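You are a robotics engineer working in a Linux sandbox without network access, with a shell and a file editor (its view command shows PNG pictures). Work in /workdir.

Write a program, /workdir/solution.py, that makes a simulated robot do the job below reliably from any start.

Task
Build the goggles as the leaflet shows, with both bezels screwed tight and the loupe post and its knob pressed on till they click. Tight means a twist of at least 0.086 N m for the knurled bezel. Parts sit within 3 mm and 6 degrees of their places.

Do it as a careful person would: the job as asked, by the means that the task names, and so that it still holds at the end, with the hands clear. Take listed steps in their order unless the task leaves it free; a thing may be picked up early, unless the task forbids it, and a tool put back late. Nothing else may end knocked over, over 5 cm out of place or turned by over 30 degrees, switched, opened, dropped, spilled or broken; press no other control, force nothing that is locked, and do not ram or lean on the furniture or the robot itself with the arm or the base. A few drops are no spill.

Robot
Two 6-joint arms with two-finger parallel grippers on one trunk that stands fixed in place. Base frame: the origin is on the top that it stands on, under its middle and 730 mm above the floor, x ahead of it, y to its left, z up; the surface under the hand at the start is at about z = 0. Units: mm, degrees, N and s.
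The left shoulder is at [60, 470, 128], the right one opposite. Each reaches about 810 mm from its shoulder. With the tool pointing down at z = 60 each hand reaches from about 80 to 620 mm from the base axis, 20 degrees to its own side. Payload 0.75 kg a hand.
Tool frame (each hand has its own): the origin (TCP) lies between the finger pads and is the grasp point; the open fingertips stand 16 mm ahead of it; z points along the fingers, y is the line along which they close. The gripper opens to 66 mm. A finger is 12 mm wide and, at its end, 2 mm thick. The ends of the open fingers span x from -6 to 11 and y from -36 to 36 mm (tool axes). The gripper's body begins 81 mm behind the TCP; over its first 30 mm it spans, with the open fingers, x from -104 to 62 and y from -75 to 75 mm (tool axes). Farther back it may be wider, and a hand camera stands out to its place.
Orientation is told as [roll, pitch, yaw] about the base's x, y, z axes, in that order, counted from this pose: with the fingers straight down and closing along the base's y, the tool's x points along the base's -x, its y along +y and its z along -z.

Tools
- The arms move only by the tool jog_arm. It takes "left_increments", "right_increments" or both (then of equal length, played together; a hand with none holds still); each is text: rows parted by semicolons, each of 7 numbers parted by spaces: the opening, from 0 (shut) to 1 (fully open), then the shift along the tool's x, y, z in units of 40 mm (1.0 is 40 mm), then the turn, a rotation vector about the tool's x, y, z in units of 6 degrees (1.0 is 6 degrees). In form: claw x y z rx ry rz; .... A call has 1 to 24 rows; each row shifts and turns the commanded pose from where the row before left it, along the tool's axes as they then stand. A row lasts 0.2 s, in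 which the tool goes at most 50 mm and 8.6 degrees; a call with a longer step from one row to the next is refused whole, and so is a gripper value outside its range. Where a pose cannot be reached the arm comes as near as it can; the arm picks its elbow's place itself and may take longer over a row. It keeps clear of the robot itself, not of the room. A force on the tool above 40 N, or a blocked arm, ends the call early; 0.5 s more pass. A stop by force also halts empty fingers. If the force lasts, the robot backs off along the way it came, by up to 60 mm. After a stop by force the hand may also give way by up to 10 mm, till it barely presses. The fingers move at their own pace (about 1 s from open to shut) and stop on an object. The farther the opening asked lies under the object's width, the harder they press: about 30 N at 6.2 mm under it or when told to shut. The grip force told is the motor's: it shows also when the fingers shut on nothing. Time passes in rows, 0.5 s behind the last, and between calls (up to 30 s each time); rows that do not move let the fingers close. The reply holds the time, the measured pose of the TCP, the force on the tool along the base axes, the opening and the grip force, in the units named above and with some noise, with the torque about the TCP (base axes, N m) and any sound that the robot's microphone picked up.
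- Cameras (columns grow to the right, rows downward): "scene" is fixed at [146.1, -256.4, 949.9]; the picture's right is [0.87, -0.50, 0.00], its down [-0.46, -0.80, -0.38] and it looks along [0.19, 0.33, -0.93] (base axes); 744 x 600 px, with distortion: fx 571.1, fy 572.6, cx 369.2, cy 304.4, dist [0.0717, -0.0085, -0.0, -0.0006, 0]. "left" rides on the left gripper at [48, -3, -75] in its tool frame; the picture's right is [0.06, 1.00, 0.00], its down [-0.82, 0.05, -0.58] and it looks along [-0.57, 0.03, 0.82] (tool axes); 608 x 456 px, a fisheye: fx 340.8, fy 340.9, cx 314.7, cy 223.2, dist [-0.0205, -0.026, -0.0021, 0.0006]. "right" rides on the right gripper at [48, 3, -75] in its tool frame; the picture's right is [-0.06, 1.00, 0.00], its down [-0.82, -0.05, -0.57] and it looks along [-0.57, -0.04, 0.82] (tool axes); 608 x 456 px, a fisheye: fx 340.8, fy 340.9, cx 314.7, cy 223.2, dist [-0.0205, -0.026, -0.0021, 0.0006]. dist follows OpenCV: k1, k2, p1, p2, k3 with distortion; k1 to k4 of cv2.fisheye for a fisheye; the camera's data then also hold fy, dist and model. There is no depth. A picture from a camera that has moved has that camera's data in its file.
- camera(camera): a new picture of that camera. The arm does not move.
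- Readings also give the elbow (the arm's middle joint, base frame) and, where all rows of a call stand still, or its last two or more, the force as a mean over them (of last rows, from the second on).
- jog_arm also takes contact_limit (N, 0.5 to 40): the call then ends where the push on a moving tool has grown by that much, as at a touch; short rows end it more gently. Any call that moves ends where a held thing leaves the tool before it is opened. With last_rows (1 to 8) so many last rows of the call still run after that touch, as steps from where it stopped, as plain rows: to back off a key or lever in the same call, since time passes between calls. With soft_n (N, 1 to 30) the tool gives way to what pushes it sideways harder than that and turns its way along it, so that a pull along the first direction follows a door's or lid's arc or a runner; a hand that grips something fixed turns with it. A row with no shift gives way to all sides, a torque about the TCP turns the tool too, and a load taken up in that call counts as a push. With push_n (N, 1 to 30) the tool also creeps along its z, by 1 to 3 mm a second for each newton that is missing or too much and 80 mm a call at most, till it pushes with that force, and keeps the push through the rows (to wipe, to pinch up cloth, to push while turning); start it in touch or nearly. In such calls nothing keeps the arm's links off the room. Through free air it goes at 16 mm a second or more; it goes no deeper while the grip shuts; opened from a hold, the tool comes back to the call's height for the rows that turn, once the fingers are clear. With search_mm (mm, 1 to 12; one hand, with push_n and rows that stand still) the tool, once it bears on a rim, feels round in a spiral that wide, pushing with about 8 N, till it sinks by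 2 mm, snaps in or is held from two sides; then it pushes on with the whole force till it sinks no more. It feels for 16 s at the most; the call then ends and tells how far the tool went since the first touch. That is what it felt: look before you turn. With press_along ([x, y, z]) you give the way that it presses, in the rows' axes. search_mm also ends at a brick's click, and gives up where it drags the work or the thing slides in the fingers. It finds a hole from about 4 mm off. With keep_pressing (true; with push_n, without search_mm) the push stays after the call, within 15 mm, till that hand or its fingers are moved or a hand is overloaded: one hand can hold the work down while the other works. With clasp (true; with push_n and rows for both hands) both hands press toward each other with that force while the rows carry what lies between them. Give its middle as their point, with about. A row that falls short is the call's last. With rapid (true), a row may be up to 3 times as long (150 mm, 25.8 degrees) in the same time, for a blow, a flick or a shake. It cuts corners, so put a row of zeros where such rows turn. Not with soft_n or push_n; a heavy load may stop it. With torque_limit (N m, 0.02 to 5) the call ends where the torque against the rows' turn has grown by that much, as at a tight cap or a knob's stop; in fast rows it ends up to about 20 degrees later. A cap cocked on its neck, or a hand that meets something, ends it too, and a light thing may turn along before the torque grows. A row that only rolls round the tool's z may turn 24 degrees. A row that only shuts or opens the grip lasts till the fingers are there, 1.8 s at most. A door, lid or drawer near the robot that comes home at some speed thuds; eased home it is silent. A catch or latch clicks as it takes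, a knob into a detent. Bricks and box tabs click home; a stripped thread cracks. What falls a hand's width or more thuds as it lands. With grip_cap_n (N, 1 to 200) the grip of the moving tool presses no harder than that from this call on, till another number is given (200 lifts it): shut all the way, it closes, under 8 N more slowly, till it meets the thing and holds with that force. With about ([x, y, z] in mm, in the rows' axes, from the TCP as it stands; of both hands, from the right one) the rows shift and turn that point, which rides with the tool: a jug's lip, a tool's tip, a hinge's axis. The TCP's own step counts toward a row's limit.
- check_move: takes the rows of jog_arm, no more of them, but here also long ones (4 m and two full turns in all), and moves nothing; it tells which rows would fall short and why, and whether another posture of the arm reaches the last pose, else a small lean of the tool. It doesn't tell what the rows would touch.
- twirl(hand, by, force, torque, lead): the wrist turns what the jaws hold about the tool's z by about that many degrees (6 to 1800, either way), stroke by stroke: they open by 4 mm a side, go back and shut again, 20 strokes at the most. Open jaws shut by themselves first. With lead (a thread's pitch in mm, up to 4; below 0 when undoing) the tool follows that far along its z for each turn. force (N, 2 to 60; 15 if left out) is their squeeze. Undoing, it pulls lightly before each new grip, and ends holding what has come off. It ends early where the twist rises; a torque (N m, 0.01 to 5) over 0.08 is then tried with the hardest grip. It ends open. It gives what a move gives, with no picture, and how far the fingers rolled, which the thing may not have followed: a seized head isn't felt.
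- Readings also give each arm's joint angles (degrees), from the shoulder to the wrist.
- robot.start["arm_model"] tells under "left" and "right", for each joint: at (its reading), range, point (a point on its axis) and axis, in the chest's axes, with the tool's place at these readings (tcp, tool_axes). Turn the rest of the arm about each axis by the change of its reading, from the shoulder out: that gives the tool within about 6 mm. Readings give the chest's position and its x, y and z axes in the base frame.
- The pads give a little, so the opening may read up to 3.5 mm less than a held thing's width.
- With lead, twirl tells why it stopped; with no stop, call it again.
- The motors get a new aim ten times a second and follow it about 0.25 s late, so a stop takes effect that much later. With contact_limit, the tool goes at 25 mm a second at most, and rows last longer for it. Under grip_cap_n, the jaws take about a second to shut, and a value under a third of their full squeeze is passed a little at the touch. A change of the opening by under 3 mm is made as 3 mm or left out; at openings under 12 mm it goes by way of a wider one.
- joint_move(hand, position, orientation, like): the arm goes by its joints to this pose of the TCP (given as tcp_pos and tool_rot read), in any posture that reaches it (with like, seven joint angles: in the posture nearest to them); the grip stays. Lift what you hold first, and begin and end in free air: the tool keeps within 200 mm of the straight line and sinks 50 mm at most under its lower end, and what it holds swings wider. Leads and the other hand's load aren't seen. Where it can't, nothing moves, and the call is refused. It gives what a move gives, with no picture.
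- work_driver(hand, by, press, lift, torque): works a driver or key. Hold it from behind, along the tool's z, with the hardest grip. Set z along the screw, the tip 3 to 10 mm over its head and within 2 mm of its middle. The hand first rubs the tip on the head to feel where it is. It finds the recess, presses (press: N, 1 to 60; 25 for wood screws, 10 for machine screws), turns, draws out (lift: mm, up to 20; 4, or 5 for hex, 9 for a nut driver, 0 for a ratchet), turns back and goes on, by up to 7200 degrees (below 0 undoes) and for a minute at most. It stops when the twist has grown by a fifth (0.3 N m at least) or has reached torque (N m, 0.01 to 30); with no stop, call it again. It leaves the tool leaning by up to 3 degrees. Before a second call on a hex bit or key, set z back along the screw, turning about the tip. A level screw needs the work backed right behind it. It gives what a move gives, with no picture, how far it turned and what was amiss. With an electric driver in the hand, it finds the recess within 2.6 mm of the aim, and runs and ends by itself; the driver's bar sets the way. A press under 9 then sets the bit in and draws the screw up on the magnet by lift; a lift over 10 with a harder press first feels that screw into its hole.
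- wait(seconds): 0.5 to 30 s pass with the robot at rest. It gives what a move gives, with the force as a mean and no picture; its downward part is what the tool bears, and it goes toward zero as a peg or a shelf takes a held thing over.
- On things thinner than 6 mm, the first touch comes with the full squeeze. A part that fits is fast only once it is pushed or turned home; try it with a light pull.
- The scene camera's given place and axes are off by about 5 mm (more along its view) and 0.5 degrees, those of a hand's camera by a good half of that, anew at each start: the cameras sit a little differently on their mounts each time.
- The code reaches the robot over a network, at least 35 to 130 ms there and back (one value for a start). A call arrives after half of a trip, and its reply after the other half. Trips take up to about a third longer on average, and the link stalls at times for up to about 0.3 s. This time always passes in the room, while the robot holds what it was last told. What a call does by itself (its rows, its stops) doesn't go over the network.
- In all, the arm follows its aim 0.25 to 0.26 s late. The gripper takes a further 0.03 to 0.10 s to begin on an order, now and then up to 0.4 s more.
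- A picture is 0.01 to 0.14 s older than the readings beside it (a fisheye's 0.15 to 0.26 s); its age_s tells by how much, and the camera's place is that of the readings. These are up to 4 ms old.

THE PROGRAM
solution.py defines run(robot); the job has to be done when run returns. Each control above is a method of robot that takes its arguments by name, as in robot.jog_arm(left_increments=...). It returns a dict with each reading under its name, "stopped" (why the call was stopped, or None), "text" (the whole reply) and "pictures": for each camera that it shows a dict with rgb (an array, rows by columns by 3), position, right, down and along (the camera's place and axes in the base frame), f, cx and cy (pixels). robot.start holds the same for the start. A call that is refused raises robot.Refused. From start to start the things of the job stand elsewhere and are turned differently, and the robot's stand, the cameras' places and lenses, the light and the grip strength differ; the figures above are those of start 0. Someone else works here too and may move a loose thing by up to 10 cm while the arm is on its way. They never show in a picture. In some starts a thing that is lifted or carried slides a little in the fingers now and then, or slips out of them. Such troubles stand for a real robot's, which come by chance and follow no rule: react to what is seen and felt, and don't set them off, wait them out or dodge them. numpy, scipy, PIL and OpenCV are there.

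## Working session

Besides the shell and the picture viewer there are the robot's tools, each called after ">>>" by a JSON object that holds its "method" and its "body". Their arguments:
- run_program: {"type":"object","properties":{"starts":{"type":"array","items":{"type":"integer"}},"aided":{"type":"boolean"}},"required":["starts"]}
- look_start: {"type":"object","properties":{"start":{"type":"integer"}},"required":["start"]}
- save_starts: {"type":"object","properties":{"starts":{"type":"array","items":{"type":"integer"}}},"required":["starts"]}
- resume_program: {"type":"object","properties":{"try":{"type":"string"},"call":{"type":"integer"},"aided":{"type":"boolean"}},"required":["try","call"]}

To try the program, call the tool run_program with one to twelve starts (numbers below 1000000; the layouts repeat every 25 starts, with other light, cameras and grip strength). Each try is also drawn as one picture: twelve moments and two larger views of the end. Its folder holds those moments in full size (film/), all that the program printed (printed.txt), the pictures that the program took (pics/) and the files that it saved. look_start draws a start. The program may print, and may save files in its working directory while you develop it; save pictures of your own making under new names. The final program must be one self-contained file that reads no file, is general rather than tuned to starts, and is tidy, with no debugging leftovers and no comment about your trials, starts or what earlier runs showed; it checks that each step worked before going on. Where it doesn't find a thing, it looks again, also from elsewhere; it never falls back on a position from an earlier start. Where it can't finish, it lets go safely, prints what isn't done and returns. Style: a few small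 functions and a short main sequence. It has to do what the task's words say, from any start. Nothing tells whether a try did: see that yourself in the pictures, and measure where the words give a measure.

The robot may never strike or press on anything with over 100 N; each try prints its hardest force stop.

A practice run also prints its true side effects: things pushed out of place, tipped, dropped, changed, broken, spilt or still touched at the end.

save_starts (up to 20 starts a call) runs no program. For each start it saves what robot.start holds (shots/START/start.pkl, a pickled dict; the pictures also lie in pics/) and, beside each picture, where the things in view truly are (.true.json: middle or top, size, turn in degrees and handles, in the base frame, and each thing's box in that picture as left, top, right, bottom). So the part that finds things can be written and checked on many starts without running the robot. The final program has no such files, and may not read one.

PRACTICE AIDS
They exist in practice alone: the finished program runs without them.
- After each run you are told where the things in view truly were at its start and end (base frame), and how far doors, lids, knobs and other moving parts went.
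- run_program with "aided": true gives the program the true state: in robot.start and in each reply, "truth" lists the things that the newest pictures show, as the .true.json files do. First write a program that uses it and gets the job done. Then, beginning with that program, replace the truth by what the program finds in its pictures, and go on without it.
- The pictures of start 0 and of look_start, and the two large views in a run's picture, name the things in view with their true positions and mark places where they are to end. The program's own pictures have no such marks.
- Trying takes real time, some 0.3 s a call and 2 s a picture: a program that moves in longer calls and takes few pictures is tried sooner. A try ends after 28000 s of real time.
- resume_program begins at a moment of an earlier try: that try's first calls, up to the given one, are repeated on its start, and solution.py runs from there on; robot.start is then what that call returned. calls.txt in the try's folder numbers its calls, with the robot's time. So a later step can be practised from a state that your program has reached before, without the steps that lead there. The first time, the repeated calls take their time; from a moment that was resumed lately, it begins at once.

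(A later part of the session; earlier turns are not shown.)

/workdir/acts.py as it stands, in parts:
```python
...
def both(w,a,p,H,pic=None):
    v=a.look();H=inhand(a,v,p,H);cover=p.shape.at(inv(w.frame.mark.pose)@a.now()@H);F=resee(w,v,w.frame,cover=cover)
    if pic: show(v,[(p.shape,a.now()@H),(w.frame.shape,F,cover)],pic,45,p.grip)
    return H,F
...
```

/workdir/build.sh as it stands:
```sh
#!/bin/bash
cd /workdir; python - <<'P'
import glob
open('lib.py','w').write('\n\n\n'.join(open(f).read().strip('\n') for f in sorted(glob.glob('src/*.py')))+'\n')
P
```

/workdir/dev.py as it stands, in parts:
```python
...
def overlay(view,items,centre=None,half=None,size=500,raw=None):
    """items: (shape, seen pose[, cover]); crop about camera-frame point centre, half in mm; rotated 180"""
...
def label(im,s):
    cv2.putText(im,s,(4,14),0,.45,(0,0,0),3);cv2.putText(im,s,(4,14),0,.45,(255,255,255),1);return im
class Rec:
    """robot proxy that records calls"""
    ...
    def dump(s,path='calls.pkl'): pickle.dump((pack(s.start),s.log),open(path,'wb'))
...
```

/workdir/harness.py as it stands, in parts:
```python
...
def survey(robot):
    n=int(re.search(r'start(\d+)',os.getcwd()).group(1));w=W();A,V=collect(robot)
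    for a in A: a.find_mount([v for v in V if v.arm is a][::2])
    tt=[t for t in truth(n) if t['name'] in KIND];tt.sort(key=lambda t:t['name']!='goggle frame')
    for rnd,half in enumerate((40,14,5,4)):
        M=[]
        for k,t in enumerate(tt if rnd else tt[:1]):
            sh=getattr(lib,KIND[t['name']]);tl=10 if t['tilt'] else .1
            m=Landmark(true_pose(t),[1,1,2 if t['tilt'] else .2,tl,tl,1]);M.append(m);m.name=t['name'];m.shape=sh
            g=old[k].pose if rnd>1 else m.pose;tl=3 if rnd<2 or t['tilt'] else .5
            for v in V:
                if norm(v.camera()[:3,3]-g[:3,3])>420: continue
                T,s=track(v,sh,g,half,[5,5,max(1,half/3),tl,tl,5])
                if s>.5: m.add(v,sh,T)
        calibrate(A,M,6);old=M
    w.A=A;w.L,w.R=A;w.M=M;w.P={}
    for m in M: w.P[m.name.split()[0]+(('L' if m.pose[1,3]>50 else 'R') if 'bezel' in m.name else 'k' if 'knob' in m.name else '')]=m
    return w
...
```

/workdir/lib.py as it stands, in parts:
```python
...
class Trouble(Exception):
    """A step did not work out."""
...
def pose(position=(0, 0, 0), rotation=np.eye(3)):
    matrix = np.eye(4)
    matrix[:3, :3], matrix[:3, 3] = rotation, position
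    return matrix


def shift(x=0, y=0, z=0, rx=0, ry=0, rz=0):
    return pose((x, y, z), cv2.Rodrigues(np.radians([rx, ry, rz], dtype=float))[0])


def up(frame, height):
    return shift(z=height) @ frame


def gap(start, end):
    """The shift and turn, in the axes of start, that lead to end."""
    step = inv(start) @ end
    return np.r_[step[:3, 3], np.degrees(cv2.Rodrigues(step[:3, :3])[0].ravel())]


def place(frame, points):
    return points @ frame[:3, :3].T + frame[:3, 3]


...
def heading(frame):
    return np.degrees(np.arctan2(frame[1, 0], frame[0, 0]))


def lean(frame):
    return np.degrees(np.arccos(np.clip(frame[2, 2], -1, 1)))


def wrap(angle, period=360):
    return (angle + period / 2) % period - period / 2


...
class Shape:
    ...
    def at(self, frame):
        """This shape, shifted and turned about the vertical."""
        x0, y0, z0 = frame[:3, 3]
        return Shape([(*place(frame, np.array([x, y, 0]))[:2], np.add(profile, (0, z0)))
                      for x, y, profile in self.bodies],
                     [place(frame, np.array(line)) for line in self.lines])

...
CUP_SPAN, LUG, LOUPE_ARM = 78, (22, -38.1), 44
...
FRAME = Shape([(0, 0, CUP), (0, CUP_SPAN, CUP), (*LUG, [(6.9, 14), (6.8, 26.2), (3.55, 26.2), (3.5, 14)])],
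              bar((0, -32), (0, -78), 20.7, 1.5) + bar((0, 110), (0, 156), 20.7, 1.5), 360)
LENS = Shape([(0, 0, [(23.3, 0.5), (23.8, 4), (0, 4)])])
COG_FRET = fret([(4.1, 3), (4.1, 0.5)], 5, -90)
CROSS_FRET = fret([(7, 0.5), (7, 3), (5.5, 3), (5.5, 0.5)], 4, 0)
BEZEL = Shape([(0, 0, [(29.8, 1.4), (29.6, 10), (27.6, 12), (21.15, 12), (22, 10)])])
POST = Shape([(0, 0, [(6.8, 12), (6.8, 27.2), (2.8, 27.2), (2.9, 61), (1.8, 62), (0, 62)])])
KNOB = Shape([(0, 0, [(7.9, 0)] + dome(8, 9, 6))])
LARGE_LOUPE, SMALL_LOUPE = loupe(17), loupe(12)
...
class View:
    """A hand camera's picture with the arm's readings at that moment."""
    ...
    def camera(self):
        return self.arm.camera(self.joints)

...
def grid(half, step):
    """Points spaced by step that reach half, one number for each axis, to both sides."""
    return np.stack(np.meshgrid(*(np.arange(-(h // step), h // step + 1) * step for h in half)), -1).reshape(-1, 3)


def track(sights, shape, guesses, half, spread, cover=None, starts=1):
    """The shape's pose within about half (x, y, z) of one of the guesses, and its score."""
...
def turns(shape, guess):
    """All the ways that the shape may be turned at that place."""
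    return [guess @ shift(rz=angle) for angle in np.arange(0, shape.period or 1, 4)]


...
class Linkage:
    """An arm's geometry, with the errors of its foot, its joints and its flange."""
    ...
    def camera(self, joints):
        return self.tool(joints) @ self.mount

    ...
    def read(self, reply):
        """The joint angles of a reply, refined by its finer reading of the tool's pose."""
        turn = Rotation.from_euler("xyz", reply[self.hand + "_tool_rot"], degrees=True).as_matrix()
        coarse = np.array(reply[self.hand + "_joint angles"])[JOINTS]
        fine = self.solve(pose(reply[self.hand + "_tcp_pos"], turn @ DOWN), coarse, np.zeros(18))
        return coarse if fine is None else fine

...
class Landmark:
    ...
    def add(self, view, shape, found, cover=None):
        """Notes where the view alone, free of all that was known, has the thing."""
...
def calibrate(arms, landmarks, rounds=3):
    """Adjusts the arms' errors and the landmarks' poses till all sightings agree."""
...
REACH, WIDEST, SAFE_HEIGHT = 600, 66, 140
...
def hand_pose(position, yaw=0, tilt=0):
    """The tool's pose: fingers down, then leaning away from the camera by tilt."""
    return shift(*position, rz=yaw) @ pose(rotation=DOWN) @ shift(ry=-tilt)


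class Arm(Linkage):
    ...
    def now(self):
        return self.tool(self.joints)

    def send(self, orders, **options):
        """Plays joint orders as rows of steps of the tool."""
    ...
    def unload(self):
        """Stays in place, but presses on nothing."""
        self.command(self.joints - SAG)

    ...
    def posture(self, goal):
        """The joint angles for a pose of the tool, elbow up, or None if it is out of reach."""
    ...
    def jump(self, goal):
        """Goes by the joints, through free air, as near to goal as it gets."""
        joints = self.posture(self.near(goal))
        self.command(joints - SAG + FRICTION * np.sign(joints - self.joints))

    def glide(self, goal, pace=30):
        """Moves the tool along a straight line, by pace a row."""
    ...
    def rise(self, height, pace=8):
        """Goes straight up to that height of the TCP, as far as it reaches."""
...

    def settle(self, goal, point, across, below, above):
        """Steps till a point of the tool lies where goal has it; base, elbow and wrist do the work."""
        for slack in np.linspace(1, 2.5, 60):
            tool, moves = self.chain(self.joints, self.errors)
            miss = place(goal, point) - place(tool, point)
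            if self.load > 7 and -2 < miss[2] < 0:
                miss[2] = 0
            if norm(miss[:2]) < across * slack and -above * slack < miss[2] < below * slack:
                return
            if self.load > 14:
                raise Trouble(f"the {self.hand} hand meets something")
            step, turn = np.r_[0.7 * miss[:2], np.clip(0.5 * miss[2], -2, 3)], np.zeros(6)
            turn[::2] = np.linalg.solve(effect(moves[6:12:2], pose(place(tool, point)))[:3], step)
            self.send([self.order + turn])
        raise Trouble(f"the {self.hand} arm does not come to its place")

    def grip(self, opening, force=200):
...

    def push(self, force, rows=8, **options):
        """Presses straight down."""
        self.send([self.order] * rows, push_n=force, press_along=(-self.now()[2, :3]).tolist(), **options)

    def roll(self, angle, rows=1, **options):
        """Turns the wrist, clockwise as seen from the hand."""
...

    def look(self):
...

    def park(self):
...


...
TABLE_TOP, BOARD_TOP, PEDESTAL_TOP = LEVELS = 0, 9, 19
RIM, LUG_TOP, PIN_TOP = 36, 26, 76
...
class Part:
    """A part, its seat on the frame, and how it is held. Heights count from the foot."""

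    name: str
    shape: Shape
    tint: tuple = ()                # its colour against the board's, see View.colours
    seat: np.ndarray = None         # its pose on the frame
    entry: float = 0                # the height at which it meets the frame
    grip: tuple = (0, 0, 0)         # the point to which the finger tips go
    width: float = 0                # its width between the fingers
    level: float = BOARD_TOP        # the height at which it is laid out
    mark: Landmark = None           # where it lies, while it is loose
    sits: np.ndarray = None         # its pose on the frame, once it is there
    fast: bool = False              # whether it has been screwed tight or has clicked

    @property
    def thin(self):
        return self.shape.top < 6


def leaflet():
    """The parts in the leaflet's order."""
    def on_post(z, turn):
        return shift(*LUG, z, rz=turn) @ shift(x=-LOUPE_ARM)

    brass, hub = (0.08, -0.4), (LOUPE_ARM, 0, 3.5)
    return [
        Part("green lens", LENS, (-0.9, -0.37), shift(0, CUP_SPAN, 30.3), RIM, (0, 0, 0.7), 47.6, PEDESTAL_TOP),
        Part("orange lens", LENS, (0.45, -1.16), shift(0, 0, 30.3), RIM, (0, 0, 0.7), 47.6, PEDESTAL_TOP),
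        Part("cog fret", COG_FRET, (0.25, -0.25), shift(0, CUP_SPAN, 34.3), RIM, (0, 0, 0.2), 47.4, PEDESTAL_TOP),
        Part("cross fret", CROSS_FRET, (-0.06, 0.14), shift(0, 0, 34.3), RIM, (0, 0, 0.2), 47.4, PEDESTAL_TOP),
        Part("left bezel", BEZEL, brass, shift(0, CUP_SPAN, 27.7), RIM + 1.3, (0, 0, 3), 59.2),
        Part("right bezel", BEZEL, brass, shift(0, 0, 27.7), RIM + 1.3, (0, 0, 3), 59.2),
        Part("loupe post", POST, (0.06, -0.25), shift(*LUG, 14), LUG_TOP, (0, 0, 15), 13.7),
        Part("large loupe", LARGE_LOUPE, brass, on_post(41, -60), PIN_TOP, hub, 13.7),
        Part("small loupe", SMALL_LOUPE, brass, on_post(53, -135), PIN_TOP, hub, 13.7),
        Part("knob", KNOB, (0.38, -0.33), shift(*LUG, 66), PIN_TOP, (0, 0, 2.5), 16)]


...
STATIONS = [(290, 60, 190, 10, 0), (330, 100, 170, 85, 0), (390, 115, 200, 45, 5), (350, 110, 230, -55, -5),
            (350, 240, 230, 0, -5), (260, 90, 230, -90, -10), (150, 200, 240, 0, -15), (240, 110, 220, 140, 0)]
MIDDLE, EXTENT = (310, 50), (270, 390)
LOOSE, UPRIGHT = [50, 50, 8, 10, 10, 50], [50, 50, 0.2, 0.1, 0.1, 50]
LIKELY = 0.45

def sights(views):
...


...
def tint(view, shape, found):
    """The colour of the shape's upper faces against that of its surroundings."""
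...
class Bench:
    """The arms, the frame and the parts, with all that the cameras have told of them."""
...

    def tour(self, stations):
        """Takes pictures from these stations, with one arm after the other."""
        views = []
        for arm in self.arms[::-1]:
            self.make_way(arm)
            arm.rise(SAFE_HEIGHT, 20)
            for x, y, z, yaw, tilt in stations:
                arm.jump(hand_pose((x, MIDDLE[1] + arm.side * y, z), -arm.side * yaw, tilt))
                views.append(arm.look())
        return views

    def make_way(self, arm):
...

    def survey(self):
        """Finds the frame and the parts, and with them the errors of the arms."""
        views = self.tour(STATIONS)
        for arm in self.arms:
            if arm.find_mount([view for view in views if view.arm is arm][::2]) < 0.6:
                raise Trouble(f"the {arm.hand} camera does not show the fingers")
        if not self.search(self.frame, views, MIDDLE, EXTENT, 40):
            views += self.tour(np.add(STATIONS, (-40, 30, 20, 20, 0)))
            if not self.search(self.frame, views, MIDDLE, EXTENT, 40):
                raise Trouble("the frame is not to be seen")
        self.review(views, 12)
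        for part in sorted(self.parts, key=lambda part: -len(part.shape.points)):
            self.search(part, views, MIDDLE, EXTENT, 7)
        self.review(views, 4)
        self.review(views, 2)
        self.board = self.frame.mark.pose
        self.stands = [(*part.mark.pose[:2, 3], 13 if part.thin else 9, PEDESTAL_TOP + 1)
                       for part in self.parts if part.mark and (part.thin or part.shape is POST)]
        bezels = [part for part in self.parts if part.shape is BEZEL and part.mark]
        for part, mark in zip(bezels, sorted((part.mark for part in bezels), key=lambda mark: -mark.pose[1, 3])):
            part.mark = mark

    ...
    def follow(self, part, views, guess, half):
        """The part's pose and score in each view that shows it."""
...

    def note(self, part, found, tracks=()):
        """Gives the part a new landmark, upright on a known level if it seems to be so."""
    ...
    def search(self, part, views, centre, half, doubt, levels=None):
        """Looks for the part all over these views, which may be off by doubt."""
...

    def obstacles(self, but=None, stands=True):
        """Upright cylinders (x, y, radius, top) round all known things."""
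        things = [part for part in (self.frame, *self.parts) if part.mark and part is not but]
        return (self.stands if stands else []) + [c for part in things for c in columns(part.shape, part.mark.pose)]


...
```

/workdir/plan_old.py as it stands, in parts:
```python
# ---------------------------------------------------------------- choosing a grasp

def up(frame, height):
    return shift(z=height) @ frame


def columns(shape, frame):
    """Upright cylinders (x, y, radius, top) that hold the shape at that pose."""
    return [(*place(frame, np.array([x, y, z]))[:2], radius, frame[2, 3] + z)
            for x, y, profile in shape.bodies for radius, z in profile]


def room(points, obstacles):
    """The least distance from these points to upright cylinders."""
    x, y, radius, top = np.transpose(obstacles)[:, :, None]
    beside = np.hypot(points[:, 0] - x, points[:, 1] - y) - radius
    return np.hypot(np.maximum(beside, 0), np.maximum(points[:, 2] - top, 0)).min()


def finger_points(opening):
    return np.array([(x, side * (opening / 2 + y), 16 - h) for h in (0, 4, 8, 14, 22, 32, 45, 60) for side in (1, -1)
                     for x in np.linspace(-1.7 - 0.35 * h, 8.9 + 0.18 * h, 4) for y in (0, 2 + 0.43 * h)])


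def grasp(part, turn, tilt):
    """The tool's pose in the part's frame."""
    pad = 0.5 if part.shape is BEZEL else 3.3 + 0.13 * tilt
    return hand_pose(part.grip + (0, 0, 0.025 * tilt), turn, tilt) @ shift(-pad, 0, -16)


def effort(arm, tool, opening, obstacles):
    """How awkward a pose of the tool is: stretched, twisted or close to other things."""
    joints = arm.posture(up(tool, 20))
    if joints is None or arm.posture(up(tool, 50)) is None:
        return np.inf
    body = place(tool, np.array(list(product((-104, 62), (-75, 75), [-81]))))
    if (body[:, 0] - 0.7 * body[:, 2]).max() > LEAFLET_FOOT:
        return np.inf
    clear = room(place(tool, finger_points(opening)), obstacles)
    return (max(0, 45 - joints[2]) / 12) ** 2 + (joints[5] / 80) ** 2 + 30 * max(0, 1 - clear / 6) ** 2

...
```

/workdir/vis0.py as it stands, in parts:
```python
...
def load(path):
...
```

```bash
cd /workdir; export OMP_NUM_THREADS=1 OPENBLAS_NUM_THREADS=1; python - <<'E'
s=open('src/65_bench.py').read()
s=s.replace('''    return score - 0.25 * max(0, norm(tint(view, part.shape, seen) - part.tint) - 0.2) if part.tint else score
''','''    stain = norm(tint(view, part.shape, seen) - part.tints, axis=1).min() if part.tints else 0
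    return score - 0.25 * max(0, stain - 0.2)
''').replace('part.shape.core(), part.tint)','part.shape.core(), part.tints)')
s=s.replace("abs(level - found[2, 3]) < 3 and lean(found) < max(4, 200 / part.shape.width):","abs(level - found[2, 3]) < 3 and (lean(found) < 6 or part.shape.width < 25):")
s=s.replace("self.marks, self.stands, self.board = [], [], pose((*MIDDLE, BOARD_TOP))","self.marks, self.stands, self.board = [], [(0, 0, 2000, TABLE_TOP)], pose((*MIDDLE, BOARD_TOP))")
s=s.replace("        self.stands = [(*part","        self.stands += [(*part").replace("\n                       for part in self.parts if part.mark and (part.thin","\n                        for part in self.parts if part.mark and (part.thin")
s=s.replace('''    def tour(self, stations):
        """Takes pictures from these stations, with one arm after the other."""
        views = []
''','''    def approach(self, arm, goal):
        self.make_way(arm)
        arm.reach(goal)

    def tour(self, number=0):
        """Takes pictures all over the table; each number does so from other places."""
        views, stations = [], STATIONS + number * np.array([-30, 25, 0, -25, 0])
''').replace('self.tour(STATIONS)','self.tour()').replace('self.tour(np.add(STATIONS, (-40, 30, 20, 20, 0)))','self.tour(1)')
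s=s.replace('''    def obstacles(self''','''    def locate(self, part):
        """Looks for a part whose place is not known."""
        for number in range(3):
            views = self.tour(number)
            if part is not self.frame and self.frame.mark:
                self.note(self.frame, self.frame.mark.pose, follow(views, self.frame.shape, self.frame.mark.pose, 3))
            if self.search(part, views, MIDDLE, EXTENT, 4, [BOARD_TOP] if part is self.frame else LEVELS):
                return
        raise Trouble(f"the {part.name} is not to be seen")

    def see(self, view, part, cover=None, afresh=True):
        """The part's pose from close by; afresh forgets what earlier views have shown."""
        old = part.mark
        guesses = [old.pose @ shift(rz=angle) for angle in ((0, -3, 3, -6, 6) if part.shape.period else [0])]
        found, score = track(sights([view]), part.shape, guesses, (7, 7, 0), np.minimum(old.spread * 5, 3), cover, starts=2)
        if score < CLOSE_BY:
            part.mark = None
            raise Trouble(f"the {part.name} is not where it was")
        if afresh or norm(gap(old.pose, found)[:2]) > 1.5:
            self.note(part, found if old.spread[3] > 1 else shift(*found[:2, 3], old.pose[2, 3], rz=heading(found)))
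        part.mark.add(view, part.shape, inv(view.camera()) @ found, cover)
        calibrate(self.arms, self.marks, 2)
        return part.mark.pose

    def seat(self, part, sits):
        """Notes where the part sits on the frame; None takes it off."""
        part.sits, part.mark = sits, None
        self.frame.shape = self.built()

    def built(self, but=None):
        """The shape of the frame with the parts that sit on it."""
        return sum((part.shape.at(part.sits) for part in self.parts if part.sits is not None and part is not but), FRAME)

    def obstacles(self''')
s=s.replace('LIKELY = 0.45','LIKELY, CLOSE_BY = 0.45, 0.3')
s=s.replace('''    def see(self, view, part, cover=None, afresh=True):''','''    def see(self, view, part, cover=None, afresh=True):''')
open('src/65_bench.py','w').write(s)

s=open('src/60_parts.py').read()
s=s.replace("    tint: tuple = ()                # its colour against the board's, see View.colours","    tints: tuple = ()               # its colours against the board's, without and with glare")
a=s.index('    brass, hub =')
s=s[:a]+'''    green, orange = ((-1, -0.5), (-0.6, -0.1), (-0.2, 0.2)), ((0.45, -1.15), (0.2, -0.8), (-0.05, -0.45))
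    brass, copper, steel = ((0.06, -0.35),), ((0.28, -0.25),), ((-0.04, 0.1),)
    return [
        Part("green lens", LENS, green, shift(0, CUP_SPAN, 30.3), RIM, (0, 0, 0.7), 47.6, PEDESTAL_TOP),
        Part("orange lens", LENS, orange, shift(0, 0, 30.3), RIM, (0, 0, 0.7), 47.6, PEDESTAL_TOP),
        Part("cog fret", COG_FRET, copper, shift(0, CUP_SPAN, 34.3), RIM, (0, 0, 0.2), 47.4, PEDESTAL_TOP),
        Part("cross fret", CROSS_FRET, steel, shift(0, 0, 34.3), RIM, (0, 0, 0.2), 47.4, PEDESTAL_TOP),
        Part("left bezel", BEZEL, brass, shift(0, CUP_SPAN, 27.7), RIM + 1.3, (0, 0, 3), 59.2),
        Part("right bezel", BEZEL, brass, shift(0, 0, 27.7), RIM + 1.3, (0, 0, 3), 59.2),
        Part("loupe post", POST, steel, shift(*LUG, 14), LUG_TOP, (0, 0, 30), 5.8),
        Part("large loupe", LARGE_LOUPE, brass, on_post(41, -60), PIN_TOP, (LOUPE_ARM, 0, 4.5), 13.7),
        Part("small loupe", SMALL_LOUPE, brass, on_post(53, -135), PIN_TOP, (LOUPE_ARM, 0, 4.5), 13.7),
        Part("knob", KNOB, copper, shift(*LUG, 66), PIN_TOP, (0, 0, 2.5), 16)]
'''
s=s.replace('''    @property
    def thin(self):
        return self.shape.top < 6
''','''    @property
    def thin(self):
        return self.shape.top < 6

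    @property
    def loupe(self):
        return self.shape.period == 360

    def miss(self):
        """How far the part sits beside and above its seat, how it leans, and how it is turned."""
        offset = place(self.sits, self.grip) - place(self.seat, self.grip)
        turn = wrap(heading(self.sits) - heading(self.seat), self.shape.period) if self.shape.period else 0
        return norm(offset[:2]), offset[2], lean(self.sits), turn
''')
open('src/60_parts.py','w').write(s)

s=open('src/10_geometry.py').read()
s=s.replace("    return points @ frame[:3, :3].T + frame[:3, 3]","    return np.asarray(points) @ frame[:3, :3].T + frame[:3, 3]")
open('src/10_geometry.py','w').write(s)

s=open('src/50_arm.py').read()
s=s.replace('''    def settle(self''','''    def reach(self, goal):
        """Goes up, across and down to goal."""
        self.rise(SAFE_HEIGHT, 20)
        self.jump(up(goal, max(0, SAFE_HEIGHT - goal[2, 3])))
        self.glide(goal)

    def settle(self''')
s=s.replace('''    def push(self''','''    def holds(self):
        return self.opening == 0 and self.width > 2

    def let_go(self):
        """Opens a little and backs off upward."""
        self.unload()
        self.grip(self.width + 10)
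        self.rise(self.now()[2, 3] + 30)

    def push(self''')
open('src/50_arm.py','w').write(s)

open('src/70_plan.py','w').write('''# ---------------------------------------------------------------- choosing a grasp

LEAFLET_FOOT, LEAFLET_SLANT = 208, 0.7


def room(points, obstacles):
    """The least distance from these points to upright cylinders."""
    x, y, radius, top = np.transpose(obstacles)[:, :, None]
    beside = np.hypot(points[:, 0] - x, points[:, 1] - y) - radius
    return np.hypot(np.maximum(beside, 0), np.maximum(points[:, 2] - top, 0)).min()


def hand_points(opening):
    """Points on the fingers and on the underside of the gripper's body."""
    fingers = [(x, side * (opening / 2 + y), 16 - h) for h in (0, 4, 8, 14, 22, 32, 45, 60) for side in (1, -1)
               for x in np.linspace(-1.7 - 0.35 * h, 8.9 + 0.18 * h, 4) for y in (0, 2 + 0.43 * h)]
    return np.vstack([fingers, grid((83, 75, 0), 16.5) + (-21, 0, -81)])


def tips_at(point, yaw, tilt=0, pad=3.3):
    """The tool's pose that has the finger tips at point, pad along its x."""
    return hand_pose(point, yaw, tilt) @ shift(-pad, 0, -16)


def grasp(part, yaw, tilt):
    """The tool's pose in the part's frame."""
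    return tips_at(np.add(part.grip, (0, 0, 0.025 * tilt)), yaw, tilt, 0.5 if part.shape is BEZEL else 3.3 + 0.13 * tilt)


def effort(bench, arm, tool, hand, obstacles):
    """How awkward a pose of the tool is: stretched, twisted or close to other things."""
    joints, points = arm.posture(up(tool, 45)), place(tool, hand)
    if joints is None or (place(inv(bench.board), points) @ (1, 0, -LEAFLET_SLANT)).max() > LEAFLET_FOOT:
        return np.inf
    return (max(0, 40 - joints[2]) / 10) ** 2 + (joints[5] / 80) ** 2 + 30 * max(0, 1 - room(points, obstacles) / 6) ** 2


def plan(bench, part, goal):
    """The easiest way to take the part and set it at goal: the arm, its grasp, and how the part is spun."""
    obstacles, hand = bench.obstacles(part), hand_points(min(part.width + 12, WIDEST))
    least, way, known = np.inf, None, {}
    for tilt, arm, yaw in product([0] if part.shape is BEZEL else (0, 7, 14, 20, 26), bench.arms, range(0, 360, 12)):
        hold = grasp(part, yaw, tilt)
        taking = (tilt / 12) ** 2 + effort(bench, arm, part.mark.pose @ hold, hand, obstacles)
        for spin in range(0, 360, int(part.shape.period) or 12) if taking < least else ():
            key = tilt, arm, (yaw + spin) % 360
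            if key not in known:
                known[key] = effort(bench, arm, goal @ shift(rz=spin) @ hold, hand, obstacles)
            if taking + known[key] < least:
                least, way = taking + known[key], (arm, hold, shift(rz=spin))
    return way


def free_spot(bench, part):
    """A clear place on the board that both arms reach; the part lies there as on its seat."""
    def clearance(spot):
        return min(room(place(spot, part.shape.points * (1, 1, 0)), bench.obstacles(part, stands=False)), 30)

    spots = [bench.board @ shift(x, y, rz=heading(part.seat)) @ pose(-np.multiply(part.grip, (0.5, 0, 0)))
             for x in (-80, 90) for y in (0, -40, 40, 80, 120)]
    return max(spots, key=clearance)
''')

open('src/75_handle.py','w').write('''# ---------------------------------------------------------------- taking and placing a part

def pick(bench, arm, part, hold):
    """Takes the part and lifts it; gives its pose in the tool's frame."""
    point, over = place(inv(hold), part.grip), part.shape.top - part.grip[2]
    arm.grip(max(part.width + 12, 24))
    bench.approach(arm, up(part.mark.pose @ hold, over + 22))
    above = up(bench.see(arm.look(), part) @ hold, min(over, 14) + 4)
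    arm.glide(up(above, 2), 12)
    arm.settle(above, point, 1, 2, 4)
    found = bench.see(arm.look(), part, afresh=False)
    if not part.thin:
        arm.glide(up(found @ hold, 2), 5)
    arm.settle(found @ hold, point, 0.8, *((0.6, 0.8) if part.thin else (1.5, 1.5)))
    arm.grip(0)
    held, part.mark = inv(arm.now()) @ found, None
    if not -4 < arm.width - part.width < 1.5:
        raise Trouble("it is not well between the fingers")
    arm.rise(arm.now()[2, 3] + 25, 6)
    return in_hand(arm.look(), part, held)


def in_hand(view, part, held):
    """The part's pose in the tool's frame; between the pads it can only slide and pivot."""
    closing = held[1, :3]
    pivot = shift(*part.grip, rz=np.degrees(np.arctan2(-closing[0], closing[1])))
    guess = held @ pivot
    guess[1, 3] = 0
    guesses = [guess @ shift(ry=angle) for angle in (0, -6, 6)]
    found, score = track([(view, view.arm.mount)], part.shape.at(inv(pivot)), guesses, (3, 0, 3), [3, 0.15, 2, 0.5, 5, 4], starts=3)
    if score < CLOSE_BY:
        raise Trouble("it does not show between the fingers")
    return found @ inv(pivot)


def carry(bench, arm, part, held, goal):
    """Carries the part to goal, no higher than the things on the way make it."""
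    start, obstacles = arm.now() @ held, np.array(bench.obstacles(part))
    line = np.linspace(place(start, part.grip), place(goal, part.grip), 40)
    sweep = norm((part.shape.points - part.grip)[:, :2], axis=1).max() + 25
    near = norm(line[:, None, :2] - obstacles[:, :2], axis=2).min(0) < obstacles[:, 2] + sweep
    height = max(obstacles[near, 3].max() + 15, goal[2, 3], start[2, 3])
    arm.rise(arm.now()[2, 3] + height - start[2, 3], 15)
    arm.glide(up(goal, height - goal[2, 3]) @ inv(held), 20)
    arm.glide(goal @ inv(held), 12)


def put_down(bench, arm, part, held, goal):
    carry(bench, arm, part, held, up(goal, 20))
    held = in_hand(arm.look(), part, held)
    arm.glide(up(goal, 4) @ inv(held), 6)
    arm.settle(up(goal, 1) @ inv(held), place(held, part.grip), 0.8, 1.5, 1)
    arm.let_go()
    bench.note(part, goal)


def aim(bench, arm, part, held, entry):
    """Brings the part just over its entry; gives its pose in the tool's frame."""
    for first in (True, False):
        view = arm.look()
        held = in_hand(view, part, held)
        cover = part.shape.at(inv(bench.frame.mark.pose) @ arm.now() @ held)
        goal = bench.see(view, bench.frame, cover, afresh=first) @ entry @ inv(held)
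        foot = place(held, np.multiply(part.grip, (1, 1, 0)))
        if first:
            arm.glide(up(goal, 6), 6)
            arm.settle(up(goal, 4), foot, 0.8, 1.5, 4)
        else:
            arm.settle(up(goal, 2), foot, 0.4, 1.2, 2.5)
    return held


def sink(arm, force):
    """Pushes down till the hand goes no deeper."""
    for _ in range(8):
        before = arm.now()[2, 3]
        arm.push(force)
        if before - arm.now()[2, 3] < 1:
            return


def click(arm):
    """Presses ever harder till something snaps home."""
    arm.heard = ""
    for force in range(6, 31, 3):
        arm.push(force)
        if "snap" in arm.heard or "click" in arm.heard:
            arm.push(force, 4)
            return True
    return False


def insert(bench, arm, part, held, spin):
    """Sets the part into its seat; lenses and frets drop in from just over the rim."""
    entry = up(part.seat @ spin, part.entry - part.seat[2, 3])
    for _ in range(4):
        carry(bench, arm, part, held, up(bench.frame.mark.pose @ entry, 18))
        held = aim(bench, arm, part, held, entry)
        if part.thin:
            return
        sink(arm, 7 if part.shape is KNOB else 3)
        if place(inv(bench.frame.mark.pose @ entry) @ arm.now() @ held, part.grip)[2] < part.grip[2] - 3.5:
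            part.fast = part.shape is POST and click(arm)
            return
        arm.unload()
        arm.rise(arm.now()[2, 3] + 18)
    raise Trouble("it does not go in")


def bring(bench, part):
    """Takes a loose part to its seat, by way of a free spot if no one grasp serves for both."""
    for thing in (bench.frame, part):
        if not thing.mark:
            bench.locate(thing)
    if not plan(bench, part, bench.frame.mark.pose @ part.seat):
        spot = free_spot(bench, part)
        arm, hold, spin = plan(bench, part, spot) or give_up("it is out of reach")
        put_down(bench, arm, part, pick(bench, arm, part, hold), spot @ spin)
    arm, hold, spin = plan(bench, part, bench.frame.mark.pose @ part.seat) or give_up("its seat is out of reach")
    origin = part.mark.pose
    held = pick(bench, arm, part, hold)
    try:
        insert(bench, arm, part, held, spin)
    except Trouble:
        if arm.holds():
            arm.unload()
            put_down(bench, arm, part, held, origin)
        raise
    bench.seat(part, part.seat @ spin)
    arm.let_go()
    return arm


def give_up(reason):
    raise Trouble(reason)
''')

open('src/80_finish.py','w').write('''# ---------------------------------------------------------------- checking and fastening a part

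STROKE = 120


def easiest(bench, tools, opening):
    """The arm and the one of these poses of the tool that it takes with the least effort."""
    hand, obstacles = hand_points(opening), bench.obstacles(bench.frame)
    cost, arm, tool = min(((effort(bench, arm, tool, hand, obstacles), arm, tool) for arm in bench.arms for tool in tools),
                          key=lambda way: way[0])
    return (arm, tool) if cost < np.inf else give_up("the frame is out of reach")


def inspect(bench, part, arm=None):
    """Looks at a seated part from two sides, and notes how it sits."""
    if not bench.frame.mark:
        bench.locate(bench.frame)
    if arm is None:
        spot = place(bench.frame.mark.pose @ part.seat, np.multiply(part.grip, (1, 1, 0)) + (0, 0, part.shape.top + 25))
        arm, tool = easiest(bench, [tips_at(spot, yaw, tilt) for yaw in range(0, 360, 30) for tilt in (0, 15)], WIDEST)
        bench.approach(arm, tool)
    arm.rise(bench.frame.mark.pose[2, 3] + max(bench.frame.shape.top + 28, part.entry + 45))
    arm.grip(WIDEST)
    views = [arm.look()]
    arm.roll(80 * arm.side * np.sign(arm.joints[5] + 0.01), 5)
    views.append(arm.look())
    bench.frame.shape, pivot = bench.built(part), pose(part.grip)
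    for view in views:
        frame = bench.see(view, bench.frame, part.shape.at(part.sits), afresh=view is views[0])
    shape, guess = part.shape.at(inv(pivot)), part.seat @ pivot
    play, slant = (2.5, 4) if part.width > 40 else (0.4, 1)
    found, score = track(sights(views), shape, turns(shape, up(frame @ guess, 2)), (play, play, 3.5), [play, play, 3, slant, slant, 4],
                         None if part.shape.period else bench.frame.shape.at(inv(guess)), starts=4)
    bench.seat(part, inv(frame) @ found @ inv(pivot) if score > CLOSE_BY else None)
    if part.sits is None:
        raise Trouble("it is not on its seat")


def pinch(bench, spot, yaw, opening, width):
    """Closes the fingers to width about a spot of the frame, which shifts what lies there to its middle."""
    frame = bench.frame.mark.pose
    arm, tool = easiest(bench, [frame @ tips_at(spot, yaw + flip) for flip in (0, 180)], opening)
    arm.grip(opening)
    bench.approach(arm, up(tool, 30))
    tool = bench.see(arm.look(), bench.frame) @ inv(frame) @ tool
    arm.glide(up(tool, 6), 6)
    arm.settle(tool, (3.3, 0, 16), 0.4, 0.6, 0.6)
    arm.grip(width, 8)
    arm.grip(opening)
    return arm


def straighten(bench, part):
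    """Nudges a lens or a fret into its cup, or swings a loupe to its place."""
    for _ in range(4):
        beside, height, slant, turn = part.miss()
        if part.loupe and abs(turn) > 2.5:
            ring = 2 * part.shape.bodies[0][2][0][0]
            arm = pinch(bench, place(part.seat, (0, 0, 1.8)), heading(part.seat), WIDEST, ring - 1)
        elif part.thin and (slant > 3.5 or height > 1.8 or beside > 1.1):
            x, y = (part.sits[:2, 3] - part.seat[:2, 3]) - 10 * part.sits[:2, 2]
            arm = pinch(bench, (*part.seat[:2, 3], RIM + 0.8), np.degrees(np.arctan2(y, x)) + 90, 60, part.width - 1)
        else:
            return
        inspect(bench, part, arm)


def pin_strap(bench, arm, end):
    """Holds the frame down by a strap's end, with the shut fingers leaning in from that side."""
    tool = bench.frame.mark.pose @ tips_at((0, CUP_SPAN / 2 + 108 * end, 1.5), -65 * end, 40, 8.9)
    arm.grip(0)
    arm.reach(up(tool, 70) @ shift(z=-60))
    arm.glide(up(tool, 15))
    arm.settle(up(tool, 6), (8.9, 0, 16), 2, 3, 6)
    rest = arm.load
    for force in (7, 7, 9):
        arm.push(force, keep_pressing=True)
        if arm.load - rest > 4 and (inv(tool) @ arm.now())[2, 3] > -3:
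            return
    raise Trouble("the frame cannot be held down")


def stroke(arm):
    """Turns the bezel on by one stroke; tells whether it then withstands a firm twist."""
    start, arm.opening = arm.joints[5], 0
    arm.send([arm.order], grip_cap_n=15)
    arm.roll(STROKE, 16, torque_limit=0.15)
    tight = False
    if arm.stopped:
        arm.grip(WIDEST)
        arm.unload()
        arm.grip(0)
        twist, angle = arm.twist, arm.joints[5]
        arm.roll(3, 6)
        tight = abs(arm.twist - twist) > 0.15 and abs(arm.joints[5] - angle) < 1.8
    arm.grip(WIDEST)
    arm.roll(arm.side * (arm.joints[5] - start))
    return tight


def tighten(bench, part):
    """Screws a bezel down while the other hand holds the frame."""
    frame, end = bench.frame.mark.pose, -1 if part.seat[1, 3] else 1
    spot = place(part.seat, (0, 0, 2.3))
    arm, middle = easiest(bench, [frame @ tips_at(spot, yaw, 0, 0.5) for yaw in (-65, 115)], WIDEST)
    holder, hold = bench.arms[bench.arms[0] is arm], inv(frame) @ middle @ shift(rz=-STROKE / 2)
    arm.grip(WIDEST)
    bench.approach(arm, up(frame @ hold, 40))
    pin_strap(bench, holder, end)
    tool = bench.see(arm.look(), bench.frame) @ hold
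    arm.glide(up(tool, 18))
    arm.settle(up(tool, 17), (0.5, 0, 16), 1, 2, 4)
    arm.glide(up(tool, 2), 5)
    for _ in range(10):
        arm.settle(tool, (0.5, 0, 16), 1, 2.5, 2.5)
        part.fast = stroke(arm)
        if part.fast:
            break
    arm.rise(arm.now()[2, 3] + 35)
    holder.let_go()
    holder.park()
    inspect(bench, part, arm)
    part.fast = part.fast and part.miss()[1] < 1.5


def press(bench, part):
    """Presses the post or the knob home with the tips of the shut fingers."""
    frame = bench.frame.mark.pose
    spot = (*LUG, part.sits[2, 3] + (part.grip[2] if part.shape is POST else part.shape.top + 3))
    arm, tool = easiest(bench, [frame @ tips_at(spot, yaw) for yaw in range(0, 360, 30)], 24)
    arm.grip(30)
    bench.approach(arm, up(tool, 45 if part.shape is POST else 22))
    tool = bench.see(arm.look(), bench.frame) @ inv(frame) @ tool
    arm.glide(up(tool, 6), 8)
    arm.settle(tool, (3.3, 0, 16), 0.6, 1.5, 2.5)
    arm.grip(0)
    part.fast = click(arm)
    arm.unload()
    if part.shape is KNOB:
        arm.rise(arm.now()[2, 3] + 15)
    arm.let_go()
    inspect(bench, part, arm)
''')

open('src/90_main.py','w').write('''# ---------------------------------------------------------------- the job

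def done(part):
    if part.sits is None:
        return False
    beside, height, slant, turn = part.miss()
    needs_fastening = not (part.thin or part.loupe)
    return beside < 2 and height < 2 and slant < 4 and (part.fast if needs_fastening else part.thin or abs(turn) < 4)


def install(bench, part):
    inspect(bench, part, bring(bench, part) if part.sits is None else None)
    if part.thin or part.loupe:
        straighten(bench, part)
    elif not part.fast:
        (tighten if part.shape is BEZEL else press)(bench, part)


def clear_hands(bench):
    for arm in bench.arms:
        try:
            arm.let_go()
        except Trouble as trouble:
            print(f"{arm.hand} hand: {trouble}")


def persist(bench, part, attempts=6):
    """Works on the part till it is done; tells whether it is."""
    for _ in range(attempts):
        try:
            install(bench, part)
        except Trouble as trouble:
            print(f"{part.name}: {trouble}")
            clear_hands(bench)
        if done(part):
            return True
    return False


def run(robot):
    bench = Bench(robot)
    try:
        bench.survey()
        for part in bench.parts:
            if not persist(bench, part):
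                break
        for arm in bench.arms:
            arm.park()
    except Trouble as trouble:
        print(trouble)
    missing = [part.name for part in bench.parts if not done(part)]
    print("Not done: " + ", ".join(missing) if missing else "The goggles are built.")
''')
E
./build.sh; python -c "
from dev import *
st=pickle.load(open('shots/0/start.pkl','rb'));print(Linkage(st,'left').limits,Linkage(st,'right').limits)"; python -m pyflakes lib.py
```

```text
[[-175.  175.]
 [-104.   70.]
 [   2.  178.]
 [-175.  175.]
 [-105.  126.]
 [-175.  175.]] [[-175.  175.]
 [-104.   70.]
 [   2.  178.]
 [-175.  175.]
 [-105.  126.]
 [-175.  175.]]
python3.13: No module named pyflakes
```

```bash
cd /workdir; python - <<'E'
s=open('src/75_handle.py').read()
s=s.replace('''        if arm.holds():
            arm.unload()
            put_down''','''        arm.unload()
        if arm.holds():
            put_down''')
open('src/75_handle.py','w').write(s)
s=open('src/80_finish.py').read()
s=s.replace("    holder.let_go()\n","    holder.unload()\n")
open('src/80_finish.py','w').write(s)
E
cat > devrun.py <<'E'
"""dev: runs lib.run with logging, crops and saved states"""
from dev import *
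import re,traceback,copy
LOG=open('log.txt','a');SH=[];REC=[];G={}
def say(*a): print(G['r'].n,*[np.round(x,2) if isinstance(x,(float,np.floating)) else x for x in a],file=LOG,flush=True)
def show(v,items,text,half=45,at=(0,0,0)):
    C=v.camera();it=[(i[0],inv(C)@i[1],*i[2:]) for i in items];c=place(it[0][1],np.array(at,float))
    cv2.imwrite('c%04d_%s.jpg'%(v.n,text.split()[0]),np.hstack([label(overlay(v,it,c,half,320),'%d %s'%(v.n,text)),overlay(v,[],c,half,320)]))
def patch(owner,name):
    old=getattr(owner,name)
    def deco(f): setattr(owner,name,lambda *a,**k:f(old,*a,**k))
    return deco
@patch(lib,'track')
def _(old,*a,**k):
    G['track']=o=old(*a,**k);G['args']=a;return o
@patch(Arm,'look')
def _(old,a):
    v=old(a);v.n=G['r'].n;return v
@patch(Arm,'take')
def _(old,a,reply):
    old(a,reply);a.reply={k:v for k,v in reply.items() if k.startswith(a.hand+'_')}
    if reply.get('stopped') or reply.get('heard') or 'reach' in reply.get('text',''): say('  !',a.hand,reply.get('stopped'),reply.get('heard'),[l for l in reply['text'].split('\n') if 'reach' in l])
def rec(kind,part,v,T,s): REC.append(dict(kind=kind,name=part.name,n=v.n,hand=v.arm.hand,mount=v.arm.mount,camera=v.camera(),width=v.width,seen=inv(v.camera())@T,score=s,sits={p.name:p.sits for p in G['b'].parts},held=G.get('held')))
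@patch(Bench,'see')
def _(old,b,v,part,cover=None,afresh=True):
    was=part.mark.pose
    try: T=old(b,v,part,cover,afresh)
    finally:
        F,s=G['track'];show(v,[(part.shape,F,cover)],'see %s %.2f'%(part.name,s),90 if part is b.frame else 45,(0,39,25) if part is b.frame else np.multiply(part.grip,.6))
        if not part.mark: say(' LOST',part.name,s)
    say(' see',part.name,s,'moved',gap(was,T),'own',gap(T,F)[:5]);rec('see',part,v,T,s);return T
@patch(lib,'in_hand')
def _(old,v,part,held):
    try: H=old(v,part,held)
    finally: s=G['track'][1]
    g=pose(part.grip);say(' inhand',s,'w',v.width,gap(held@g,H@g),'at',place(H,part.grip));T=v.arm.tool(v.joints)@H
    show(v,[(part.shape,T)],'held %s %.2f'%(part.name,s),45,np.multiply(part.grip,.6));rec('held',part,v,T,s);G['held']=(part.name,v.n,inv(v.camera())@T);return H
@patch(Arm,'settle')
def _(old,a,goal,P,*tol):
    n=G['r'].n
    try: old(a,goal,P,*tol)
    finally: say('  settle',G['r'].n-n,place(a.now(),P)-place(goal,P),'ang',gap(goal,a.now())[3:],'F',a.load)
@patch(Arm,'push')
def _(old,a,force,*r,**k):
    z=a.now()[:3,3];old(a,force,*r,**k);say('  push',force,'went',a.now()[:3,3]-z,'F',a.load)
@patch(lib,'plan')
def _(old,b,part,goal):
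    t=time.time();w=old(b,part,goal)
    say(' plan',part.name,w and (w[0].hand,'tilt %.0f'%(180-lean(w[1])),'yaws %.0f %.0f'%(wrap(heading(part.mark.pose@w[1])+180),wrap(heading(goal@w[2]@w[1])+180))),'%.0fs'%(time.time()-t));return w
@patch(lib,'inspect')
def _(old,b,part,arm=None):
    old(b,part,arm);T,s=G['track'];say(' INSPECT',part.name,s,np.array(part.miss()),gap(part.seat@pose(part.grip),part.sits@pose(part.grip))[:5])
    for v,_ in G['args'][0]:
        S=T@inv(pose(part.grip));show(v,[(part.shape,S)],'sits %s %.2f'%(part.name,s),45,np.multiply(part.grip,.6));rec('sits',part,v,S,s)
@patch(lib,'pinch')
def _(old,b,*a):
    say(' PINCH',*a);return old(b,*a)
@patch(lib,'stroke')
def _(old,a):
    o=old(a);say('  stroke',o);return o
@patch(Arm,'roll')
def _(old,a,angle,*r,**k):
    j,t=a.joints[5],a.twist;old(a,angle,*r,**k)
    if a.opening==0: say('  roll',angle,'went',a.joints[5]-j,'Mz',t,a.twist,'w',a.width,'F',a.load)
@patch(Bench,'locate')
def _(old,b,part):
    say(' LOCATE',part.name);old(b,part);say('  found',part.mark.pose[:3,3],lean(part.mark.pose),len(part.mark.sightings))
@patch(Bench,'survey')
def _(old,b):
    old(b);say('survey',*['%s %s'%(p.name[:7],p.mark and np.rint(p.mark.pose[:3,3]).astype(int)) for p in (b.frame,*b.parts)]);say(*[a.errors[6:12] for a in b.arms])
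@patch(lib,'clear_hands')
def _(old,b):
    say('TROUBLE',traceback.format_exc().strip().split('\n')[-1]);old(b)
def start_no(): return int(re.search(r'start(\d+)',os.getcwd()).group(1))
@patch(lib,'persist')
def _(old,b,part,*a):
    G['b']=b;k=b.parts.index(part)
    if k<G.get('first',0) and not G.get('again') or k>G.get('last',99): return True
    G['again']=True;r=G['r']
    for arm in b.arms: arm.robot=None
    pickle.dump((b,r.n),open('state%d.pkl'%k,'wb'))
    for arm in b.arms: arm.robot=r
    say('==',k,part.name,'t=%.0f'%(time.time()-G['t0']));o=old(b,part,*a);say('DONE' if o else 'FAILED',part.name);return o
def run(robot,resume=None,first=0,last=99):
    G.update(t0=time.time(),first=first,last=last)
    if resume:
        b,n=pickle.load(open('/workdir/runs/%s/state%d.pkl'%(resume,first),'rb'));G['r']=r=Rec(robot,n)
        fresh=leaflet()
        for p,q in zip(b.parts,fresh): p.shape,p.tints,p.seat,p.entry,p.grip,p.width=q.shape,q.tints,q.seat,q.entry,q.grip,q.width
        b.frame.shape=b.built()
        for a in b.arms: a.robot=r
        b.survey=lambda:delattr(b,'survey');lib.Bench=lambda robot:b
    else: G['r']=r=Rec(robot)
    n0=r.n
    try: lib.run(r)
    finally:
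        lib.Bench=Bench;say('END t=%.0f'%(time.time()-G['t0']));pickle.dump((REC,{n0+i+1:x[2]['pictures'][x[1]['camera']] for i,x in enumerate(r.log) if x[0]=='camera'}),open('rec.pkl','wb'))
        pickle.dump([(k,kw,{a:b for a,b in x.items() if a!='pictures'}) for k,kw,x in r.log],open('moves.pkl','wb'))
E
cat > solution.py <<'E'
import sys; sys.path.insert(0,'/workdir')
import devrun
def run(robot): devrun.run(robot)
E
./build.sh; df -h /workdir | tail -1; du -sh runs
```

```text
/dev/vda        252G  2.3G   79G   3% /
628M	runs
```

>>> {"method": "run_program", "body": {"starts": [2,0]}}

```text
start 2: the program ran to its end; ended at 719 s after 640 calls; force stops 0; side effects: none; picture: runs/029_start2/film.png
truly, at the start (base frame, mm): goggle frame middle [325.0, 50.0, 27.0], turned -90.0 degrees; green lens middle [350.0, -165.0, 21.0], turned -90.0 degrees; orange lens middle [415.0, 220.0, 21.0], turned -90.0 degrees; copper cog fret middle [415.0, -110.0, 21.0], turned -90.0 degrees; silver cross fret middle [350.0, 265.0, 21.0], turned -90.0 degrees; large loupe middle [455.0, 37.0, 15.0], turned -4.0 degrees; small loupe middle [479.0, -111.0, 15.0], turned -110.0 degrees; knurled bezel middle [275.0, 225.0, 15.0], turned -90.0 degrees; knurled bezel middle [241.0, -208.0, 15.0], turned -128.0 degrees; loupe post middle [440.0, -35.0, 40.0], turned -90.0 degrees; copper knob middle [485.0, -177.0, 17.0], turned -17.0 degrees; beige project board middle [370.0, 50.0, 10.0], turned -90.0 degrees; goggles leaflet middle [640.0, 50.0, 133.0], turned -90.0 degrees
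truly, at the end (base frame, mm): goggle frame middle [326.0, 51.0, 27.0], turned -91.0 degrees; green lens middle [326.0, 90.0, 41.0], turned -76.0 degrees; orange lens middle [326.0, 12.0, 41.0], turned -118.0 degrees; copper cog fret middle [327.0, 90.0, 44.0], turned -90.0 degrees; silver cross fret middle [326.0, 13.0, 44.0], turned -91.0 degrees; small loupe middle [480.0, -111.0, 15.0], turned -110.0 degrees; knurled bezel middle [326.0, 90.0, 43.0], turned -103.0 degrees; knurled bezel middle [326.0, 12.0, 46.0], turned -131.0 degrees; loupe post middle [440.0, -35.0, 40.0], turned -90.0 degrees; copper knob middle [485.0, -177.0, 17.0], turned -17.0 degrees
orange lens: stopped in row 5 (left hand): the held thing left the tool; the commanded pose is now the measured one
right bezel: the right arm cannot get near there
right bezel: the right arm cannot get near there
right bezel: the right arm cannot get near there
right bezel: the right arm cannot get near there
right bezel: the right arm cannot get near there
right bezel: the right arm cannot get near there
Not done: right bezel, loupe post, large loupe, small loupe, knob

start 0: the program ran to its end; ended at 671 s after 554 calls; force stops 0; side effects: none; picture: runs/029_start0/film.png
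truly, at the start (base frame, mm): goggle frame middle [325.0, 50.0, 27.0], turned -90.0 degrees; green lens middle [350.0, -165.0, 21.0], turned -90.0 degrees; orange lens middle [415.0, 220.0, 21.0], turned -90.0 degrees; copper cog fret middle [415.0, -110.0, 21.0], turned -90.0 degrees; silver cross fret middle [350.0, 265.0, 21.0], turned -90.0 degrees; large loupe middle [436.0, 65.0, 15.0], turned -70.0 degrees; small loupe middle [484.0, 271.0, 15.0], turned -150.0 degrees; knurled bezel middle [193.0, 255.0, 12.0], turned -153.0 degrees; knurled bezel middle [209.0, -144.0, 15.0], turned 116.0 degrees; loupe post middle [440.0, -35.0, 40.0], turned -90.0 degrees; copper knob middle [452.0, -202.0, 17.0], turned 168.0 degrees; beige project board middle [370.0, 50.0, 10.0], turned -90.0 degrees; goggles leaflet middle [646.0, 49.0, 133.0], turned -89.0 degrees
truly, at the end (base frame, mm): goggle frame middle [327.0, 51.0, 27.0], turned -91.0 degrees; green lens middle [327.0, 90.0, 41.0], turned -79.0 degrees; orange lens middle [327.0, 12.0, 41.0], turned -115.0 degrees; copper cog fret middle [328.0, 90.0, 44.0], turned -90.0 degrees; silver cross fret middle [327.0, 12.0, 44.0], turned -91.0 degrees; large loupe middle [436.0, 65.0, 15.0], turned -70.0 degrees; small loupe middle [484.0, 271.0, 15.0], turned -150.0 degrees; knurled bezel middle [327.0, 90.0, 43.0], turned 143.0 degrees; knurled bezel middle [326.0, 12.0, 46.0], turned 101.0 degrees; loupe post middle [440.0, -35.0, 40.0], turned -90.0 degrees; copper knob middle [452.0, -202.0, 17.0], turned 168.0 degrees
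right bezel: the right arm cannot get near there
right bezel: the right arm cannot get near there
right bezel: the right arm cannot get near there
right bezel: the right arm cannot get near there
right bezel: the right arm cannot get near there
right bezel: the right arm cannot get near there
Not done: right bezel, loupe post, large loupe, small loupe, knob
```

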